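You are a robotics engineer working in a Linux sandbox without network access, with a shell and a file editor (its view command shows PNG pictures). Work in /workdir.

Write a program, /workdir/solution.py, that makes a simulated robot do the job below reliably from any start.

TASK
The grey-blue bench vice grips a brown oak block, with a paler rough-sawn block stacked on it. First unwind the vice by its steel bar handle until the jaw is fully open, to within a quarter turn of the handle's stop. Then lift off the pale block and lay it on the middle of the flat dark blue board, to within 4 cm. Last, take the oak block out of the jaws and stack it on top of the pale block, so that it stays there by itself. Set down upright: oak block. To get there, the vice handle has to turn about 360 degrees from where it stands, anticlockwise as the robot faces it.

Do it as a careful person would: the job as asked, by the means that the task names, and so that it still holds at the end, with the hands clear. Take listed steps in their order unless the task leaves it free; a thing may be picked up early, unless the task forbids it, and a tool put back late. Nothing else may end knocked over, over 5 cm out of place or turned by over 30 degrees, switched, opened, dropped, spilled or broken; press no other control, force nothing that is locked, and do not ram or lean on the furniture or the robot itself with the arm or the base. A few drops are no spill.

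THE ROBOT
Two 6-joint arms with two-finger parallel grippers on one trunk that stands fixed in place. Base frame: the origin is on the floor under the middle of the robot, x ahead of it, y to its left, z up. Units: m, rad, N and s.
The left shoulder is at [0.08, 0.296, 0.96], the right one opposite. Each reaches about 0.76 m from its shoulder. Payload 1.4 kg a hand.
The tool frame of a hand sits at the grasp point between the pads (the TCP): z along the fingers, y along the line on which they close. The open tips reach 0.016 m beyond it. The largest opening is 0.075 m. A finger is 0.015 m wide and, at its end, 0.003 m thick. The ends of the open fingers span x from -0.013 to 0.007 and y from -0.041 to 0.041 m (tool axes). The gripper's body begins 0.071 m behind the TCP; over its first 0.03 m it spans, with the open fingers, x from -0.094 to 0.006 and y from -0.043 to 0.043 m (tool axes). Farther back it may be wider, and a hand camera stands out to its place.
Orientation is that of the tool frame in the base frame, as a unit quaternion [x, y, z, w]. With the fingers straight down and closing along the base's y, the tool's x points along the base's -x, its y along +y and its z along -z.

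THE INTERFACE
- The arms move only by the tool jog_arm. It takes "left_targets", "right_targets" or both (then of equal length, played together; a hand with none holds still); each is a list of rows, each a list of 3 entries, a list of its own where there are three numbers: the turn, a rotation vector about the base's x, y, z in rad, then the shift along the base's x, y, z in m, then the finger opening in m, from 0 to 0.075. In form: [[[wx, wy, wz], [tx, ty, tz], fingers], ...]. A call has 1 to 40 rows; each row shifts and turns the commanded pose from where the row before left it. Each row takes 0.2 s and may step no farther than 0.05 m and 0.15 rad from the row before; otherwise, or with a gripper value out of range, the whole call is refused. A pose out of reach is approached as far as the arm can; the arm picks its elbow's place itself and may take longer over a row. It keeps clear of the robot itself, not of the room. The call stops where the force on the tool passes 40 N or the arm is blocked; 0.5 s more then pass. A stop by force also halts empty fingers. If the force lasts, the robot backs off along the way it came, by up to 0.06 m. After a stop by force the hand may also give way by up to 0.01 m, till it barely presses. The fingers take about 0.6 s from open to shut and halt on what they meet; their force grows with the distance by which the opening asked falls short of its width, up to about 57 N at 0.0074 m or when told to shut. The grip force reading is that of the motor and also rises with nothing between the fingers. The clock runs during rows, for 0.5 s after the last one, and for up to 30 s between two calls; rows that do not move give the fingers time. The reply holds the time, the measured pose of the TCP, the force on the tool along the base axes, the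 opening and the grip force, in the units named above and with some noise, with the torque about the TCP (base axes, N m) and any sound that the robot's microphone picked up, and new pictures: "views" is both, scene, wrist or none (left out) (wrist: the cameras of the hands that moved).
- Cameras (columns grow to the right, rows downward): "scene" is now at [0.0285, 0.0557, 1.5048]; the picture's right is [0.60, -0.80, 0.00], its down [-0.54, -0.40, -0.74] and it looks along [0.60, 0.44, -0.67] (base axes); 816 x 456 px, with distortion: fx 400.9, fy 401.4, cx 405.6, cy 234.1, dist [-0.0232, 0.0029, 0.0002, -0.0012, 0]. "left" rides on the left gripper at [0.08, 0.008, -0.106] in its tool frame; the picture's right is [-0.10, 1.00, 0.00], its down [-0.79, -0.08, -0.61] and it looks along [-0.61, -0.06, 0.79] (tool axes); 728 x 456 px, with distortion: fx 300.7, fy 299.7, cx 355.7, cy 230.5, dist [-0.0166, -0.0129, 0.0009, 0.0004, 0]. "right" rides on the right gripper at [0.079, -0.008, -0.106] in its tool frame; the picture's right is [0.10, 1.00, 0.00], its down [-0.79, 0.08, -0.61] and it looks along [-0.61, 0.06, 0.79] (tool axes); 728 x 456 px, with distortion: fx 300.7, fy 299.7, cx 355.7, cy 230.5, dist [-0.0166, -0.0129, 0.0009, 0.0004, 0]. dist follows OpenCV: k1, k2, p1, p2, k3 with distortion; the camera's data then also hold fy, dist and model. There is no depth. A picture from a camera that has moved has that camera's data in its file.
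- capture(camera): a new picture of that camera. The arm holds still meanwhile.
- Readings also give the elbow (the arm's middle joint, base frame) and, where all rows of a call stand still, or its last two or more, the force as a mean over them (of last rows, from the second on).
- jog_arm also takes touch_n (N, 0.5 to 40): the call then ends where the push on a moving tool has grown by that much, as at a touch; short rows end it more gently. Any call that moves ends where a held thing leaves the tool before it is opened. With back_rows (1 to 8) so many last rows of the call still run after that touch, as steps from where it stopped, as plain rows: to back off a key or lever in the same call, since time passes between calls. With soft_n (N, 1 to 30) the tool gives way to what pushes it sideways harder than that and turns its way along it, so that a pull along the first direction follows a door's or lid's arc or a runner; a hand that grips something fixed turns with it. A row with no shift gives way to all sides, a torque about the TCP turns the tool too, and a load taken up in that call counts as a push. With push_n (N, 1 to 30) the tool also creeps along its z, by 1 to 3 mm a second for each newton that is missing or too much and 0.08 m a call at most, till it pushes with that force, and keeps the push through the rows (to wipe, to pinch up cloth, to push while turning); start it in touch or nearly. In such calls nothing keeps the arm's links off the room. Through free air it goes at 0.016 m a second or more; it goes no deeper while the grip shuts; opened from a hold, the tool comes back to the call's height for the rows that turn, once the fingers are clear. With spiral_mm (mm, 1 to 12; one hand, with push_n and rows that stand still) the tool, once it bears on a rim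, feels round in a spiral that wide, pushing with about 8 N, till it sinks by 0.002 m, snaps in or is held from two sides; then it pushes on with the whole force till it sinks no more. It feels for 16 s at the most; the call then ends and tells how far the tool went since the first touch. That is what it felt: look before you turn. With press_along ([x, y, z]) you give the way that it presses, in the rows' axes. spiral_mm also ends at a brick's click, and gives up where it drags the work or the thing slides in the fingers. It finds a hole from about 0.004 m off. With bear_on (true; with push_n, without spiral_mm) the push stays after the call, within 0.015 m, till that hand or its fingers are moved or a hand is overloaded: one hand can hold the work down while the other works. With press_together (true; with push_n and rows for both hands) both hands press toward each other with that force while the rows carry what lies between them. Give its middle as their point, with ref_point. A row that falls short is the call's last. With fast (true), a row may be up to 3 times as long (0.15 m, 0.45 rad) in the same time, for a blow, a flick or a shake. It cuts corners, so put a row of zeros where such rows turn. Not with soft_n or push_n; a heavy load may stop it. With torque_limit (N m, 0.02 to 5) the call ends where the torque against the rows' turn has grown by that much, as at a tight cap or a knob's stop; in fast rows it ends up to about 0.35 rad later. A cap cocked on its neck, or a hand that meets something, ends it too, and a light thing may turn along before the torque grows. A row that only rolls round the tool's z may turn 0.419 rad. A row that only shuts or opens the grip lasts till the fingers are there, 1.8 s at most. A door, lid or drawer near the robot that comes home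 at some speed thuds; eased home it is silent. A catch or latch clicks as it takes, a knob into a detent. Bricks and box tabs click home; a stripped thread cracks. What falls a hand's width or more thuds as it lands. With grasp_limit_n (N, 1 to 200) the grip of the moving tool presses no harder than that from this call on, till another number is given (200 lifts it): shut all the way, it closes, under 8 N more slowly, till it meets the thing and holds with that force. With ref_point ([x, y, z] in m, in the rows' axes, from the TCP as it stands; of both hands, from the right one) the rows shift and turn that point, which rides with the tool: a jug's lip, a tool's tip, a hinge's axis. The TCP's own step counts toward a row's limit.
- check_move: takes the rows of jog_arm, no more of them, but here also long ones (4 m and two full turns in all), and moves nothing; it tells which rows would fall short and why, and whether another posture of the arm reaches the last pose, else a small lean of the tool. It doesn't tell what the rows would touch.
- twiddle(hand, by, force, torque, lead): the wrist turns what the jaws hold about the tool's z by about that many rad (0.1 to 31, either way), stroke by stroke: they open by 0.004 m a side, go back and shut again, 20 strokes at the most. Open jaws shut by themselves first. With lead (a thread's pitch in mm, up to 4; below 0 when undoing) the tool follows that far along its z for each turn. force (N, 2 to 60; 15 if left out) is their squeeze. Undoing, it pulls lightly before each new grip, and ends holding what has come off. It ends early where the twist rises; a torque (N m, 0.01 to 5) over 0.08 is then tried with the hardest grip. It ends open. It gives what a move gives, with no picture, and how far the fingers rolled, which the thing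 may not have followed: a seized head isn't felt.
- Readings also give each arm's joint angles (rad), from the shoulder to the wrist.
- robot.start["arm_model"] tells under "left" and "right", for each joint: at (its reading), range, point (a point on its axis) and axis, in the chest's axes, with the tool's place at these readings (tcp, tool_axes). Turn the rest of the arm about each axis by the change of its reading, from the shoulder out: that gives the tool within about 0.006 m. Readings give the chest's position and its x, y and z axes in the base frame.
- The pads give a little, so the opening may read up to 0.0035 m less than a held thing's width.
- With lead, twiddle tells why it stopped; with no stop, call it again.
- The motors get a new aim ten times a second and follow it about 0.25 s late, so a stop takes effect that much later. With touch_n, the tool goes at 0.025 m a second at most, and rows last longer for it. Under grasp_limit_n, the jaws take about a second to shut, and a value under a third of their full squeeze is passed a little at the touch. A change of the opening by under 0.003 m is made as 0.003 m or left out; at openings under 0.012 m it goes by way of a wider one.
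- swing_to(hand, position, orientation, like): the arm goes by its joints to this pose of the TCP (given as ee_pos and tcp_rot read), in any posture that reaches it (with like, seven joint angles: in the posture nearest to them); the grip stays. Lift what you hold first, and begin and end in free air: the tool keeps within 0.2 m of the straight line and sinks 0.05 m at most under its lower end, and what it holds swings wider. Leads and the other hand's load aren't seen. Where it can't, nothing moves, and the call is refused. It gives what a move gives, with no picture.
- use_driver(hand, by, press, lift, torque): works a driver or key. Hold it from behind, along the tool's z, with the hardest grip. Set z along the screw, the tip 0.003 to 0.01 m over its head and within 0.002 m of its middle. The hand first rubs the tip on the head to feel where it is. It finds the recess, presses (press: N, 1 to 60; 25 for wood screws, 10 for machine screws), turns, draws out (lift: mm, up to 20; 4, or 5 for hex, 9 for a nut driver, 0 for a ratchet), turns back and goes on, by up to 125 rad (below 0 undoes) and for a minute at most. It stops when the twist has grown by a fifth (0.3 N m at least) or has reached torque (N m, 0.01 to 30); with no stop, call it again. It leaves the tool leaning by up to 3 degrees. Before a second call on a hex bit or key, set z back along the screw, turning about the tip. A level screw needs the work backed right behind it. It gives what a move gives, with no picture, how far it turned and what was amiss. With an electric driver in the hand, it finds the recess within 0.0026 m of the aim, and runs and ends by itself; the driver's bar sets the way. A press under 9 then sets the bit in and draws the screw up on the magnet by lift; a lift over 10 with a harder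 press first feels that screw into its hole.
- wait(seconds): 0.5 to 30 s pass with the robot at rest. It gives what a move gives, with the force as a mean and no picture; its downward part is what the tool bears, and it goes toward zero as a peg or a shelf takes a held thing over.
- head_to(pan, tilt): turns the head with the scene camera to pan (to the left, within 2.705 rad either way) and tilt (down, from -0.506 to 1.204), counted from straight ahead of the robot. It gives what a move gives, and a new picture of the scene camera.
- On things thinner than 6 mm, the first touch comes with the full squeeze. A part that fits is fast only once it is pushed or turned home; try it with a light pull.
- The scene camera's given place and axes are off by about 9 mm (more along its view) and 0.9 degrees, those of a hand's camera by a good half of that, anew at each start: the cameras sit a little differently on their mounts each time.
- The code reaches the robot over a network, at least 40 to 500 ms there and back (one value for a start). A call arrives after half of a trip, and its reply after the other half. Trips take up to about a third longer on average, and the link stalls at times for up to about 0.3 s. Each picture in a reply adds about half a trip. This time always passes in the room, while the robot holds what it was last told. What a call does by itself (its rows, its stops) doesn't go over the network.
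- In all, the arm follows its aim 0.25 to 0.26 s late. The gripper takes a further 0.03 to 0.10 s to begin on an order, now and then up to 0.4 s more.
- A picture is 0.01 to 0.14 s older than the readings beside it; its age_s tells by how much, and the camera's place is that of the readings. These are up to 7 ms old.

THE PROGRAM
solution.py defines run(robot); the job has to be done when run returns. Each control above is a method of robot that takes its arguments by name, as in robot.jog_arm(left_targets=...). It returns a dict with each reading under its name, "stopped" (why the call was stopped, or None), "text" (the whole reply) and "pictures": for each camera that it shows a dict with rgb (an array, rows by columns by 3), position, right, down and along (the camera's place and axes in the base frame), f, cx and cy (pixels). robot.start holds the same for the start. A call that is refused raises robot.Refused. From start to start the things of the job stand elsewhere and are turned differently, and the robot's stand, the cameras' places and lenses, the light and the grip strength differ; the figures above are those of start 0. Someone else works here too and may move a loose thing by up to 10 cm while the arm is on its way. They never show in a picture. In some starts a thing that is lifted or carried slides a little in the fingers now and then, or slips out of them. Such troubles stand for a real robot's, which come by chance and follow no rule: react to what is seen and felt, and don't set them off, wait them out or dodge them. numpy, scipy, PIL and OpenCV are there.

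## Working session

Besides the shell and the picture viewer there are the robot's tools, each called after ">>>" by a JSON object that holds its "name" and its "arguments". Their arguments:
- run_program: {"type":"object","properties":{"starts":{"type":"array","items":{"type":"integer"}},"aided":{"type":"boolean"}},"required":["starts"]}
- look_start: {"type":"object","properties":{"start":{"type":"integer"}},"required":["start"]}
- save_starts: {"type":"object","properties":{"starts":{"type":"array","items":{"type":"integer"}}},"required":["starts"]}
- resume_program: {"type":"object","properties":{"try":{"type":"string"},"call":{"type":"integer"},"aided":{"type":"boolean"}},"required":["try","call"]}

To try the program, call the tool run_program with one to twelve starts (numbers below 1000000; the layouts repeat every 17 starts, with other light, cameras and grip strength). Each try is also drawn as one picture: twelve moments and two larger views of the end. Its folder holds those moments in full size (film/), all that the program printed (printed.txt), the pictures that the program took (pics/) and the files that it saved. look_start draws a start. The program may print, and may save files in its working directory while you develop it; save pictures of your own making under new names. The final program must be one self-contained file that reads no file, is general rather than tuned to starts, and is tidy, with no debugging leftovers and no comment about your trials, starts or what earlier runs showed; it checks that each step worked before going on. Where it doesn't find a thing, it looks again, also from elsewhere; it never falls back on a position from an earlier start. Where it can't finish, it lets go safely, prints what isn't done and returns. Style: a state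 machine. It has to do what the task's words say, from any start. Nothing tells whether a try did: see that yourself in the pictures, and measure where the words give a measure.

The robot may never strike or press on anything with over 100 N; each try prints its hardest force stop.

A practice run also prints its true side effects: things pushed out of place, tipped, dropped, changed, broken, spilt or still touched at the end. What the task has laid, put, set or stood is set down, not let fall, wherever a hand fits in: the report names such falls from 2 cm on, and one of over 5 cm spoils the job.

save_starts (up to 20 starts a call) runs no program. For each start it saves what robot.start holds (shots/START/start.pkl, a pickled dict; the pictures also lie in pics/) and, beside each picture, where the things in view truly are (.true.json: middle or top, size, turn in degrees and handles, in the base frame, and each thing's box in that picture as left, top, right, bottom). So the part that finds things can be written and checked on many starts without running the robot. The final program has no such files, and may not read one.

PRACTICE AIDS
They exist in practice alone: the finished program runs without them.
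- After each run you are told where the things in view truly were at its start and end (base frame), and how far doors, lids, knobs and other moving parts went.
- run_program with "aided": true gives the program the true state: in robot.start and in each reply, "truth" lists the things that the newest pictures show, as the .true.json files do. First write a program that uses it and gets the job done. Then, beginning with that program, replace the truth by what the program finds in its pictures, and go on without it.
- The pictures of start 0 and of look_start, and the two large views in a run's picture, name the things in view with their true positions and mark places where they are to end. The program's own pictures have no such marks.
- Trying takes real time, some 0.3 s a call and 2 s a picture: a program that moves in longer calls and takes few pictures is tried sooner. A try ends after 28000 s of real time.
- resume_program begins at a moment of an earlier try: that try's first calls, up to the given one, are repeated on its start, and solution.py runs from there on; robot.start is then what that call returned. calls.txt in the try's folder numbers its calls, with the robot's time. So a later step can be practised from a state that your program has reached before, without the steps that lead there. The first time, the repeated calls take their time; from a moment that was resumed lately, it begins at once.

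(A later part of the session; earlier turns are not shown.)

>>> {"name": "run_program", "arguments": {"starts": [6,7,15,2], "aided": true}}

```text
start 6: the program ran to its end; ended at 206 s after 72 calls; force stops 0; side effects: none; picture: runs/008_start6/film.png
truly, at the start (base frame, m): vice handle middle [0.473, -0.02, 0.955], turned to 360.2 degrees (shut 0.0, open 2000.0); rough sawn block middle [0.62, -0.02, 1.052], turned 90.0 degrees; door blank offcut middle [0.835, 0.219, 0.909], turned 54.0 degrees; oak block middle [0.622, -0.02, 0.995], turned 90.0 degrees; vice jaw middle [0.553, -0.02, 0.975], slid to 0.009 (shut 0.0, open 0.05); shelf with loose edging middle [0.7, -0.52, 0.972], turned -90.0 degrees; hinge cup mark middle [0.803, 0.243, 0.918], slid to 0.0 (shut 0.0, open 0.012)
truly, at the end (base frame, m): vice handle middle [0.464, -0.02, 0.955], turned to 1.4 degrees (shut 0.0, open 2000.0); rough sawn block middle [0.815, 0.222, 0.941], turned 88.0 degrees; door blank offcut middle [0.835, 0.219, 0.909], turned 54.0 degrees; oak block middle [0.622, -0.02, 0.995], turned 90.0 degrees
truly, parts that move: vice handle turns from 0 (shut) to 2000 (open) degrees: 360.2 at the start, -0 to 360.2 on the way, 1.4 at the end; vice jaw slides from 0 (shut) to 50 (open) mm: 9 at the start, 0 to 9 on the way, 0 at the end; hinge cup mark slides from 0 (shut) to 12 (open) mm: 0 at the start, 0 to 0 on the way, 0 at the end; disc sander stop button slides from 0 (shut) to 3 (open) mm: -0 at the start, -0 to -0 on the way, -0 at the end; disc sander start button slides from 0 (shut) to 3 (open) mm: -0 at the start, -0 to -0 on the way, -0 at the end
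 ] y90.9 t0.3 -true=[ 11.   0. -17.] moved=[6. 1. 0.] [-0.2 -0.1  0.4] found=0.91 col=0.85 n=71 merit=0.61
      fit v20 search pale [0.8218 0.2238 0.9226] y-1.0 t0.2 -true=[  7.   2. -18.] moved=[ 0.  0. -0.] [-0.1  0.2  0. ] found=0.93 col=0.71 n=85 merit=0.58
assess: no grip on the oak block gets it to its place
   -> RECOVER cpu=1.8 turned=371 slant=371 lbias=[-2. -6. 25.][-3.3 -1.6 -2.1] rbias=[-2. -6. 25.][0. 0. 0.]
== GIVE_UP
Not done: stack the oak block on it.
   -> END cpu=0.0 turned=371 slant=371 lbias=[-2. -6. 25.][-3.3 -1.6 -2.1] rbias=[-2. -6. 25.][0. 0. 0.]
                                                                                                                                                                                                                                                                                                                                                                                                                                                                                                                                                                                                                                                                                                                                                                                                                                                                                                                                                                                                                                                                                                                                                                                                                                                                                                                                                                                                                                                                                                                                                             STATES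 SUR UNW UNW UNW ASS PIC CAR PLA ASS REC ASS REC ASS REC ASS REC ASS REC ASS REC ASS REC ASS REC ASS REC ASS GIV | troubles: ['no grip on the oak block gets it to its place', 'no grip on the oak block gets it to its place', 'no grip on the oak block gets it to its place', 'no grip on the oak block gets it to its place', 'no grip on the oak block gets it to its place'] 10 | undone: ['stack the oak block on it']

start 7: the program ran to its end; ended at 205 s after 86 calls; force stops 0; side effects: none; picture: runs/008_start7/film.png
truly, at the start (base frame, m): vice handle middle [0.419, 0.179, 0.955], turned to 360.2 degrees (shut 0.0, open 2000.0); rough sawn block middle [0.523, 0.283, 1.052], turned 135.0 degrees; door blank offcut middle [0.595, 0.653, 0.909], turned 32.0 degrees; oak block middle [0.524, 0.284, 0.995], turned 135.0 degrees; disc sander stop button middle [0.355, 0.759, 0.955], slid to -0.0 (shut 0.0, open 0.003); vice jaw middle [0.476, 0.235, 0.975], slid to 0.009 (shut 0.0, open 0.05); disc sander start button middle [0.33, 0.785, 0.955], slid to -0.0 (shut 0.0, open 0.003); hinge cup mark middle [0.574, 0.687, 0.918], slid to 0.0 (shut 0.0, open 0.012)
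truly, at the end (base frame, m): vice handle middle [0.413, 0.173, 0.955], turned to 1.2 degrees (shut 0.0, open 2000.0); rough sawn block middle [0.598, 0.665, 0.941], turned 115.0 degrees; door blank offcut middle [0.595, 0.653, 0.909], turned 32.0 degrees; oak block middle [0.6, 0.666, 0.999], turned -155.0 degrees; disc sander stop button middle [0.355, 0.759, 0.955], slid to -0.0 (shut 0.0, open 0.003); disc sander start button middle [0.33, 0.785, 0.955], slid to -0.0 (shut 0.0, open 0.003); sanding disc middle [0.226, 0.933, 1.07], turned to 0.0 degrees (shut 0.0, open 360.0)
truly, parts that move: vice handle turns from 0 (shut) to 2000 (open) degrees: 360.2 at the start, -0 to 360.2 on the way, 1.2 at the end; disc sander stop button slides from 0 (shut) to 3 (open) mm: -0 at the start, -0 to -0 on the way, -0 at the end; vice jaw slides from 0 (shut) to 50 (open) mm: 9 at the start, 0 to 9 on the way, 0 at the end; disc sander start button slides from 0 (shut) to 3 (open) mm: -0 at the start, -0 to -0 on the way, -0 at the end; hinge cup mark slides from 0 (shut) to 12 (open) mm: 0 at the start, 0 to 0 on the way, 0 at the end; sanding disc turns from 0 (shut) to 360 (open) degrees: 0 at the start, 0 to 0 on the way, 0 at the end; extractor blast gate slides from 0 (shut) to 85 (open) mm: 0 at the start, 0 to 0 on the way, 0 at the end; chip extractor stop button slides from 0 (shut) to 3 (open) mm: -0 at the start, -0 to -0 on the way, -0 at the end
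5.2 p=[0.2026 0.5863 1.2464] e=[-2. -3. -0.] [0. 1. 0.] w=0.0748 g=0.1 F=[0.2, 1.2, 2.6] M=[-0.02, 0.05, -0.08] m=77
  #86 capture assess
      truth pale[0.598, 0.665, 0.941]y115t0 oak[0.6, 0.666, 0.999]y-155t0 board[0.595, 0.653, 0.909]y32t0 h1.2
      fit v17 search board [0.6012 0.6621 0.8841] y32.5 t0.2 -true=[  6.   9. -25.] moved=[ 0.  1. -0.] [-0.1  0.2  0.2] found=0.90 col=0.59 n=105 merit=0.51
      fit v17 search oak [0.6052 0.6747 0.9746] y25.7 t0.3 -true=[  5.   9. -24.] moved=[-1. -2. -0.] [ 0.2  0.1 -0.1] found=0.94 col=0.95 n=104 merit=0.75
      fit v17 search pale [0.6047 0.6736 0.9176] y25.6 t0.2 -true=[  7.   9. -23.] moved=[1. 1. 0.] [-0.2  0.  -0. ] found=0.95 col=0.59 n=74 merit=0.53
The vice is open, the pale block lies on the board and the oak block stands on it.
   -> END cpu=2.6 turned=363 slant=363 lbias=[-1. -7. 25.][-3.2 -0.8 -1.1] rbias=[-1. -2. 21.][-0.   0.9 -2.2]
                                                                                                                                                                                                                                                                                                                                                                                                                                                                                                                                                                                                                                                                                                                                                                                                                                                                                                                                                                                                                                                                                                                                                                                                                                                                                                                                                                                                                                                                                                                                                  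           STATES SUR UNW UNW UNW ASS PIC CAR PLA ASS PIC CAR PLA ASS | troubles: [] 0 | undone: []

start 15: the program ran to its end; ended at 273 s after 116 calls; force stops 0; side effects: none; picture: runs/008_start15/film.png
truly, at the start (base frame, m): vice handle middle [0.631, -0.104, 0.955], turned to 360.2 degrees (shut 0.0, open 2000.0); rough sawn block middle [0.736, 0.0, 1.052], turned 135.0 degrees; door blank offcut middle [0.749, 0.319, 0.909], turned 115.0 degrees; oak block middle [0.736, 0.001, 0.995], turned 135.0 degrees; disc sander start button middle [0.542, 0.502, 0.955], slid to -0.0 (shut 0.0, open 0.003); disc sander stop button middle [0.567, 0.477, 0.955], slid to -0.0 (shut 0.0, open 0.003); vice jaw middle [0.688, -0.048, 0.975], slid to 0.009 (shut 0.0, open 0.05); hinge cup mark middle [0.712, 0.302, 0.918], slid to 0.0 (shut 0.0, open 0.012)
truly, at the end (base frame, m): vice handle middle [0.625, -0.11, 0.955], turned to 1.6 degrees (shut 0.0, open 2000.0); rough sawn block middle [0.758, 0.32, 0.941], turned 96.0 degrees; door blank offcut middle [0.749, 0.319, 0.909], turned 115.0 degrees; oak block middle [0.764, 0.324, 0.999], turned -175.0 degrees; sanding disc middle [0.438, 0.65, 1.07], turned to 0.0 degrees (shut 0.0, open 360.0); extractor blast gate middle [0.63, 0.655, 1.2], slid to 0.0 (shut 0.0, open 0.085); disc sander start button middle [0.542, 0.502, 0.955], slid to -0.0 (shut 0.0, open 0.003)
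truly, parts that move: vice handle turns from 0 (shut) to 2000 (open) degrees: 360.2 at the start, -0 to 360.2 on the way, 1.6 at the end; disc sander start button slides from 0 (shut) to 3 (open) mm: -0 at the start, -0 to -0 on the way, -0 at the end; disc sander stop button slides from 0 (shut) to 3 (open) mm: -0 at the start, -0 to -0 on the way, -0 at the end; vice jaw slides from 0 (shut) to 50 (open) mm: 9 at the start, -0 to 9 on the way, 0 at the end; hinge cup mark slides from 0 (shut) to 12 (open) mm: 0 at the start, 0 to 0 on the way, 0 at the end; sanding disc turns from 0 (shut) to 360 (open) degrees: 0 at the start, 0 to 0 on the way, 0 at the end; extractor blast gate slides from 0 (shut) to 85 (open) mm: 0 at the start, 0 to 0 on the way, 0 at the end
06 0.5835 1.2472] e=[ 1. -0. -3.] [-0.  0.  0.] w=0.0749 g=0.1 F=[0.8, -2.7, -5.9] M=[-0.04, -0.08, 0.01] m=77
  #116 capture assess
      truth pale[0.758, 0.32, 0.941]y96t0 oak[0.764, 0.324, 0.999]y-175t0 board[0.749, 0.319, 0.909]y115t0 h1.6
      fit v23 search board [0.7468 0.3177 0.9036] y114.7 t0.2 -true=[-2. -1. -5.] moved=[-0. -0. -0.] [-0.2  0.2  0. ] found=0.99 col=0.54 n=88 merit=0.57
      fit v23 search oak [0.7618 0.323  0.9947] y5.4 t0.6 -true=[-2. -1. -4.] moved=[1. 1. 0.] [ 0.6 -0.2 -1.1] found=0.92 col=0.98 n=98 merit=0.73
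      fit v23 search pale [0.7548 0.3212 0.9364] y7.9 t0.1 -true=[-3.  1. -5.] moved=[-1.  3.  0.] [-0.1 -0.   2. ] found=0.81 col=0.57 n=71 merit=0.38
The vice is open, the pale block lies on the board and the oak block stands on it.
   -> END cpu=2.8 turned=360 slant=360 lbias=[ 4. -2. 21.][ 1.3 -6.5  0.2] rbias=[ 6. 14. 12.][-1.  -2.5  0.2]
                                                                                                                                                                                                                                                                                                                                                                                                                                                                                                                                                                                                                                                                                                                                                                                                                                                                                                                                                                                                                                                                                                                                                                                                                                                                                                                                                                                                                                                                                                                                                             STATES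 SUR UNW UNW UNW ASS PIC CAR PLA ASS PIC CAR PLA ASS PIC CAR PLA ASS | troubles: [] 0 | undone: []

start 2: the program ran to its end; ended at 261 s after 113 calls; force stops 0; side effects: none; picture: runs/008_start2/film.png
truly, at the start (base frame, m): vice handle middle [0.49, 0.037, 0.955], turned to 360.2 degrees (shut 0.0, open 2000.0); rough sawn block middle [0.594, 0.142, 1.052], turned 135.0 degrees; door blank offcut middle [0.626, 0.433, 0.909], turned 96.0 degrees; oak block middle [0.595, 0.142, 0.995], turned 135.0 degrees; vice jaw middle [0.546, 0.094, 0.975], slid to 0.009 (shut 0.0, open 0.05); hinge cup mark middle [0.587, 0.429, 0.918], slid to 0.0 (shut 0.0, open 0.012); disc sander stop button middle [0.426, 0.618, 0.955], slid to -0.0 (shut 0.0, open 0.003)
truly, at the end (base frame, m): vice handle middle [0.484, 0.031, 0.955], turned to 2.3 degrees (shut 0.0, open 2000.0); rough sawn block middle [0.631, 0.433, 0.941], turned 90.0 degrees; door blank offcut middle [0.626, 0.433, 0.909], turned 96.0 degrees; oak block middle [0.632, 0.436, 0.999], turned -179.0 degrees; sanding disc middle [0.296, 0.791, 1.07], turned to 0.0 degrees (shut 0.0, open 360.0); extractor blast gate middle [0.489, 0.796, 1.2], slid to 0.0 (shut 0.0, open 0.085); disc sander start button middle [0.4, 0.643, 0.955], slid to -0.0 (shut 0.0, open 0.003); disc sander stop button middle [0.426, 0.618, 0.955], slid to -0.0 (shut 0.0, open 0.003)
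truly, parts that move: vice handle turns from 0 (shut) to 2000 (open) degrees: 360.2 at the start, -0 to 360.2 on the way, 2.3 at the end; vice jaw slides from 0 (shut) to 50 (open) mm: 9 at the start, -0 to 9 on the way, 0.1 at the end; hinge cup mark slides from 0 (shut) to 12 (open) mm: 0 at the start, 0 to 0 on the way, 0 at the end; disc sander stop button slides from 0 (shut) to 3 (open) mm: -0 at the start, -0 to -0 on the way, -0 at the end; sanding disc turns from 0 (shut) to 360 (open) degrees: 0 at the start, 0 to 0 on the way, 0 at the end; extractor blast gate slides from 0 (shut) to 85 (open) mm: 0 at the start, 0 to 0 on the way, 0 at the end; disc sander start button slides from 0 (shut) to 3 (open) mm: -0 at the start, -0 to -0 on the way, -0 at the end
2464] e=[-0. -1. -1.] [-0.  0. -1.] w=0.0748 g=0.0 F=[1.5, -0.5, -4.7] M=[0.07, -0.04, 0.0] m=77
  #113 capture assess
      truth pale[0.631, 0.433, 0.941]y90t0 oak[0.632, 0.436, 0.999]y-179t0 board[0.626, 0.433, 0.909]y96t0 h2.3
      fit v23 search board [0.6426 0.4419 0.8906] y95.0 t0.4 -true=[ 17.   9. -18.] moved=[-0. -0.  0.] [ 0.4  0.  -0. ] found=0.97 col=0.52 n=103 merit=0.55
      fit v23 search oak [0.6488 0.4457 0.98  ] y0.1 t0.3 -true=[ 17.  10. -19.] moved=[-2.  0. -0.] [ 0.6 -0.3  0.5] found=0.96 col=0.99 n=105 merit=0.80
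      fit v23 search pale [0.6484 0.444  0.9226] y-0.1 t0.2 -true=[ 17.  11. -18.] moved=[1. 1. 0.] [-0.2  0.1  0.3] found=0.95 col=0.57 n=77 merit=0.53
The vice is open, the pale block lies on the board and the oak block stands on it.
   -> END cpu=3.0 turned=360 slant=360 lbias=[-10. -10.  25.][ 0.1 -3.6 -1.4] rbias=[-3. -8. 13.][-0.4  2.2  1.8]
                                                                                                                                                                                                                                                                                                                                                                                                                                                                                                                                                                                                                                                                                                                                                                                                                                                                                                                                                                                                                                                                                                                                                                                                                                                                                                                                                                                                                                                                                                                                                             STATES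 SUR UNW UNW UNW ASS PIC CAR PLA ASS PIC CAR PLA ASS PIC CAR PLA ASS | troubles: [] 0 | undone: []
```

```bash
cd /workdir; ls; ls dev src; wc -l src/*.py; cat src/1_geom.py src/2_shapes.py
```

```text
dev
pics
runs
shots
solution.py
src
start0
dev:
__pycache__
bench.pkl
bench_make.py
bench_run.py
bench_scene.py
build.sh
common.py
dims.py
dims2.py
ed.py
fits.py
fric.py
harness.py
kin.py
lay.py
lib.py
plans.py
sheet.py
show.py
sol.py
src_007
viz.py
wire.py

src:
1_geom.py
2_shapes.py
3_vision.py
4_world.py
5_arm.py
6_plan.py
7_job.py
  147 src/1_geom.py
  134 src/2_shapes.py
  311 src/3_vision.py
  132 src/4_world.py
  158 src/5_arm.py
  261 src/6_plan.py
  344 src/7_job.py
 1487 total
"""Unwind a bench vice, lay the pale block on the dark board and stack the oak block on it."""
from dataclasses import dataclass, replace
from enum import Enum, auto
from functools import cached_property
from itertools import product

import cv2
import numpy as np
from scipy.spatial.transform import Rotation

rad = np.radians
UP = np.array([0.0, 0.0, 1.0])


# ---------------------------------------------------------------- poses (4 x 4 matrices, also in stacks)

def unit(v):
    return v / np.maximum(np.linalg.norm(v, axis=-1, keepdims=True), 1e-12)


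def pose(position=(0.0, 0.0, 0.0), rotation=np.eye(3)):
    position = np.asarray(position, float)
    out = np.zeros(np.broadcast_shapes(position.shape[:-1], rotation.shape[:-2]) + (4, 4))
    out[..., :3, :3], out[..., :3, 3], out[..., 3, 3] = rotation, position, 1.0
    return out


def place_of(T):
    return T[..., :3, 3]


def turn_of(T):
    return T[..., :3, :3]


def inverse(T):
    back = np.swapaxes(turn_of(T), -1, -2)
    return pose(-(back @ place_of(T)[..., None])[..., 0], back)


def apply(T, points):
    """Points (n, 3) carried by one pose or by each of a stack of poses."""
    return np.asarray(points, float) @ np.swapaxes(turn_of(T), -1, -2) + place_of(T)[..., None, :]


def shifted(T, step):
    return pose(place_of(T) + step, turn_of(T))


def about(axis, angle):
    """Rotation matrices about x (0), y (1) or z (2)."""
    angle = np.asarray(angle, float)
    i, j = (axis + 1) % 3, (axis + 2) % 3
    out = np.zeros(angle.shape + (3, 3))
    out[..., axis, axis] = 1.0
    out[..., i, i] = out[..., j, j] = np.cos(angle)
    out[..., j, i], out[..., i, j] = np.sin(angle), -np.sin(angle)
    return out


def spin(vector):
    return Rotation.from_rotvec(vector).as_matrix()


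def spin_between(first, second):
    """Rotation vector that takes the orientation of the first pose to that of the second."""
    return Rotation.from_matrix(turn_of(second) @ np.swapaxes(turn_of(first), -1, -2)).as_rotvec()


def heading(T):
    return np.arctan2(T[..., 1, 0], T[..., 0, 0])


def flat(position, yaw):
    return pose(position, about(2, yaw))


def pointing(yaw, pitch, roll=0.0):
    """Tool orientation with the fingers toward yaw, pitched down; at roll 0 they close level."""
    return about(2, yaw) @ about(1, np.pi / 2 + np.asarray(pitch)) @ about(2, roll)


def twist(steps, pivot):
    """Motions that turn by steps[3:] about the pivot and shift by steps[:3]."""
    turns = spin(steps[..., 3:])
    return pose(steps[..., :3] + pivot - turns @ pivot, turns)


def nudged(T, step):
    """Poses shifted by step[:3] and turned about their own origins by step[3:]."""
    return pose(place_of(T) + step[:3], spin(step[3:]) @ turn_of(T))


def step_between(first, second):
    return np.r_[place_of(second) - place_of(first), spin_between(first, second)]


def line(start, end, step=0.02, turn=0.1):
    """Evenly spaced poses from just after start to end."""
    shift, vector = place_of(end) - place_of(start), spin_between(start, end)
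    count = max(1, int(np.ceil(max(np.linalg.norm(shift) / step, np.linalg.norm(vector) / turn))))
    share = np.arange(1, count + 1)[:, None] / count
    return pose(place_of(start) + share * shift, spin(share * vector) @ turn_of(start))


def polyline(poses, step=0.02, turn=0.1):
    return np.concatenate([line(a, b, step, turn) for a, b in zip(poses, poses[1:])])


# ---------------------------------------------------------------- the arms

ARM_BASE = {"left": np.array([0.06, 0.3, 0.96]), "right": np.array([0.06, -0.3, 0.96])}
SHOULDER_OUT, UPPER_ARM, WRIST_LINK = 0.02, 0.264, 0.074
FOREARM = np.array([-0.06, 0.0, 0.245])
WRIST_TO_TCP = np.array([0.044, 0.0, 0.1663])
JOINT_LOW = np.array([-2.58, -1.535, 0.035, -1.535, -1.535, -2.059])
JOINT_HIGH = np.array([2.58, 2.059, 3.054, 1.535, 1.535, 2.059])
OPEN = 0.075


def forward(side, q):
    """Tool pose, and the frames of upper arm, forearm and wrist link, at joint angles q."""
    swivel = about(2, q[..., 0])
    upper = pose(ARM_BASE[side] + SHOULDER_OUT * swivel[..., 0], swivel @ about(1, q[..., 1]))
    fore = upper @ pose((0, 0, UPPER_ARM), about(1, q[..., 2]))
    link = fore @ pose(FOREARM, about(1, q[..., 3]))
    wrist = link @ pose((0, 0, WRIST_LINK), about(0, q[..., 4]) @ about(2, q[..., 5]))
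    return wrist @ pose(WRIST_TO_TCP), (upper, fore, link)


def backward(side, T):
    """Joint angles for tool poses, and how far (m) they are inside the arm's reach and joint ranges."""
    wrist = place_of(T) - turn_of(T) @ WRIST_TO_TCP - ARM_BASE[side]
    swivel = np.arctan2(wrist[..., 1], wrist[..., 0])
    m = about(2, -swivel) @ turn_of(T)
    pitch = np.arctan2(m[..., 0, 2], m[..., 2, 2])
    out = np.hypot(wrist[..., 0], wrist[..., 1]) - SHOULDER_OUT - WRIST_LINK * np.sin(pitch)
    up = wrist[..., 2] - WRIST_LINK * np.cos(pitch)
    span, fore = np.hypot(out, up), np.linalg.norm(FOREARM)
    bend = np.arccos(np.clip((span ** 2 - UPPER_ARM ** 2 - fore ** 2) / (2 * UPPER_ARM * fore), -1, 1))
    shoulder = np.arctan2(out, up) - np.arctan2(fore * np.sin(bend), UPPER_ARM + fore * np.cos(bend))
    elbow = bend - np.arctan2(FOREARM[0], FOREARM[2])
    q = np.stack([swivel, shoulder, elbow, (pitch - shoulder - elbow + np.pi) % (2 * np.pi) - np.pi,
                  np.arcsin(np.clip(-m[..., 1, 2], -1, 1)), np.arctan2(m[..., 1, 0], m[..., 1, 1])], -1)
    room = np.minimum(q - JOINT_LOW, JOINT_HIGH - q).min(-1)
    return q, np.minimum(UPPER_ARM + fore - span, 0.15 * room)


# ---------------------------------------------------------------- shapes of the things and of the robot

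@dataclass(frozen=True)
class Solid:
    """A box; with rod set, a cylinder along its x axis; with a wire, just the outline through those points."""
    frame: np.ndarray
    half: np.ndarray
    colour: str = ""
    bevel: float = 0.0
    rod: bool = False
    wire: tuple = ()

    def moved(self, T):
        return replace(self, frame=T @ self.frame)

    def planes(self, grow=0.0):
        normals = np.concatenate([turn_of(self.frame).T, -turn_of(self.frame).T])
        return np.c_[normals, -normals @ place_of(self.frame) - np.tile(self.half, 2) - grow]

    def corners(self, grow=0.0):
        return apply(self.frame, np.array(list(product((1, -1), repeat=3))) * (self.half + grow))

    def distance(self, points):
        beyond = np.abs((points - place_of(self.frame)) @ turn_of(self.frame)) - self.half
        return np.linalg.norm(np.maximum(beyond, 0), axis=-1) + np.minimum(beyond.max(-1), 0)


def box(x, y, z, colour="", bevel=0.0):
    limits = np.array([x, y, z], float)
    return Solid(pose(limits.mean(1)), np.ptp(limits, axis=1) / 2, colour, bevel)


def rod(frame, start, end, radius, colour):
    return Solid(frame @ pose(((start + end) / 2, 0, 0)), np.array([abs(end - start) / 2, radius, radius]), colour,
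                 rod=True)


def moved(solids, T):
    return [solid.moved(T) for solid in solids]


# The loose things, each about its own middle with its length along x.
SHAPES = {"pale": Solid(pose(), np.array([0.09, 0.0225, 0.0225]), "pale"),
          "oak": Solid(pose(), np.array([0.08, 0.0225, 0.035]), "oak"),
          "board": Solid(pose(), np.array([0.15, 0.075, 0.0095]), "navy")}
WEIGHTS = {"pale": 2.0, "oak": 3.3}
BLOCK_WIDTH = 0.045

# The vice's frame lies on the bench under the gripped block, with x along the screw, away from the handle.
SCREW_HEIGHT, BAR_OUT, HUB_WIDTH, LEAD = 0.055, 0.1485, 0.026, 0.009
SEATS = {"oak": flat((0.0, 0.0, 0.095), np.pi / 2), "pale": pose((0.0, 0.0, 0.1525))}
BENCH_HEIGHT, BENCH_EDGE = 0.9, -0.085
BENCH = box((BENCH_EDGE, 0.6), (-1.2, 1.2), (-0.04, 0.0), "wood")
# The arms keep to the strip of bench round the vice; the wall and the tools to either side are kept clear of.
STRIP = np.array([(BENCH_EDGE, 0.55), (-0.3, 0.42)])
OFF_LIMITS = (box((0.1, 0.6), (0.42, 1.2), (0.0, 0.2)), box((0.18, 0.6), (0.42, 1.2), (0.0, 0.8)),
              box((-0.02, 0.6), (-1.2, -0.3), (0.0, 0.17)), box((0.55, 0.7), (-1.2, 1.2), (0.0, 1.0)))
TRUNK = (box((-0.12, 0.06), (-0.1, 0.1), (0.0, 1.65)), box((-0.12, 0.14), (-0.4, 0.4), (0.84, 0.9)))


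def jaw_travel(turned):
    return LEAD * turned / (2 * np.pi)


def vice_body(turned):
    """Foot, bed, fixed jaw, sliding jaw and nut after unwinding by this angle."""
    out = jaw_travel(turned)
    return [box((-0.061, 0.1215), (-0.071, 0.071), (0.0, 0.0165), "blue", 0.0055),
            box((-0.067, 0.11), (-0.0455, 0.0455), (0.0165, 0.0595), "blue", 0.005),
            box((0.026, 0.0775), (-0.06, 0.06), (0.0595, 0.1135), "blue", 0.006),
            box((-0.062 - out, -0.027 - out), (-0.06, 0.06), (0.0595, 0.1145), "blue", 0.0055),
            box((-0.1265 - out, -0.0625 - out), (-0.03, 0.03), (0.029, 0.0885), "blue", 0.005)]


def vice_handle(turned, slant):
    """Hub, bar and end caps; slant is the bar's angle from level, anticlockwise as seen from the front."""
    hub = pose((-BAR_OUT - jaw_travel(turned), 0, SCREW_HEIGHT), about(0, -slant))
    bar = hub @ flat((0, 0, 0), np.pi / 2)
    return [rod(hub, -0.0138, 0.022, 0.0133, "steel"), rod(bar, -0.07, 0.07, 0.0057, "steel"),
            rod(bar, -0.081, -0.069, 0.0096, "black"), rod(bar, 0.069, 0.081, 0.0096, "black")]


def finger_corners(width, sign):
    outline = [(0.007, 0.016, 0.003), (-0.008, 0.016, 0.003), (0.007, -0.066, 0.03), (-0.075, -0.066, 0.03)]
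    return np.array([(x, sign * (width / 2 + y), z) for x, z, thick in outline for y in (0.0, thick)])


FINGER_WIRE = np.array([(-0.038, 0.0, -0.026), (-0.0075, 0.0, 0.0155), (0.005, 0.0, 0.016), (0.005, 0.0026, 0.016),
                        (0.005, 0.0074, -0.0106), (0.005, 0.025, -0.0527), (0.005, 0.025, -0.062)])


def finger_wires(width):
    """The outlines of the two fingers, as the hand's own camera sees them."""
    wires = [(FINGER_WIRE + (0, width / 2, 0)) * (1, sign, 1) for sign in (1, -1)]
    return [Solid(pose(), np.zeros(3), "black", wire=tuple(wire)) for wire in wires]


def hand_balls(width):
    """Spheres (x, y, z, radius) in the tool frame that fill the fingers, the gripper's body and its camera."""
    finger = [(0.005, 0.002, 0.014), (-0.006, 0.002, 0.014), (0.005, 0.002, -0.004), (0.005, 0.008, -0.004),
              (-0.022, 0.004, -0.006), (0.005, 0.002, -0.025), (0.005, 0.015, -0.025), (-0.04, 0.006, -0.026),
              (0.005, 0.002, -0.045), (0.005, 0.022, -0.045), (0.005, 0.002, -0.064), (0.005, 0.029, -0.064),
              (-0.06, 0.015, -0.045), (-0.045, 0.029, -0.064), (-0.092, 0.002, -0.06), (-0.092, 0.025, -0.064)]
    balls = [(x, sign * (width / 2 + y), z, 0.002) for x, y, z in finger for sign in (1, -1)]
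    balls += [(x, y, -0.076, 0.011) for x in (-0.004, -0.025, -0.045, -0.083) for y in (-0.033, -0.011, 0.011, 0.033)]
    balls += [(-0.044, 0, z, 0.032) for z in (-0.11, -0.14, -0.17)]
    balls += [(x, 0, -0.117, 0.006) for x in (0.0, 0.02, 0.04, 0.06)] + [(0.088, 0, -0.118, 0.019)]
    return np.array(balls)


# Spheres and boxes of the upper arm, the forearm and the wrist link, each in its own frame.
LINK_BALLS = (np.array([(0, 0, z, 0.045) for z in (0.09, 0.17, 0.264)]),
              np.array([(-0.06, 0, z, 0.04) for z in (0.04, 0.1, 0.16, 0.245)]),
              np.array([(0, 0, 0.03, 0.035), (-0.06, 0, 0.074, 0.04)]))
LINK_BOXES = (box((-0.04, 0.04), (-0.05, 0.05), (-0.06, 0.3)), box((-0.095, 0.035), (-0.05, 0.05), (-0.04, 0.09)),
              box((-0.09, -0.03), (-0.035, 0.035), (0.09, 0.28)), box((-0.09, 0.03), (-0.04, 0.04), (-0.03, 0.11)))
GRIPPER_BOXES = (box((-0.094, 0.007), (-0.045, 0.045), (-0.09, -0.066)),
                 box((-0.076, -0.012), (-0.032, 0.032), (-0.2, -0.09)),
                 box((0.072, 0.104), (-0.022, 0.022), (-0.134, -0.102)))


def hand_outlines(tool, width, grow):
    """Corners of convex pieces that cover the fingers and the front of the gripper."""
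    around = grow * np.concatenate([np.eye(3), -np.eye(3)])
    fingers = [(finger_corners(width, sign)[:, None] + around).reshape(-1, 3) for sign in (1, -1)]
    return [apply(tool, corners) for corners in fingers + [GRIPPER_BOXES[0].corners(grow)]]


def arm_solids(side, tool):
    upper, fore, link = forward(side, backward(side, tool)[0])[1]
    links = [solid.moved(frame) for solid, frame in zip(LINK_BOXES, (upper, fore, fore, link))]
    return links + moved(GRIPPER_BOXES, tool)
```

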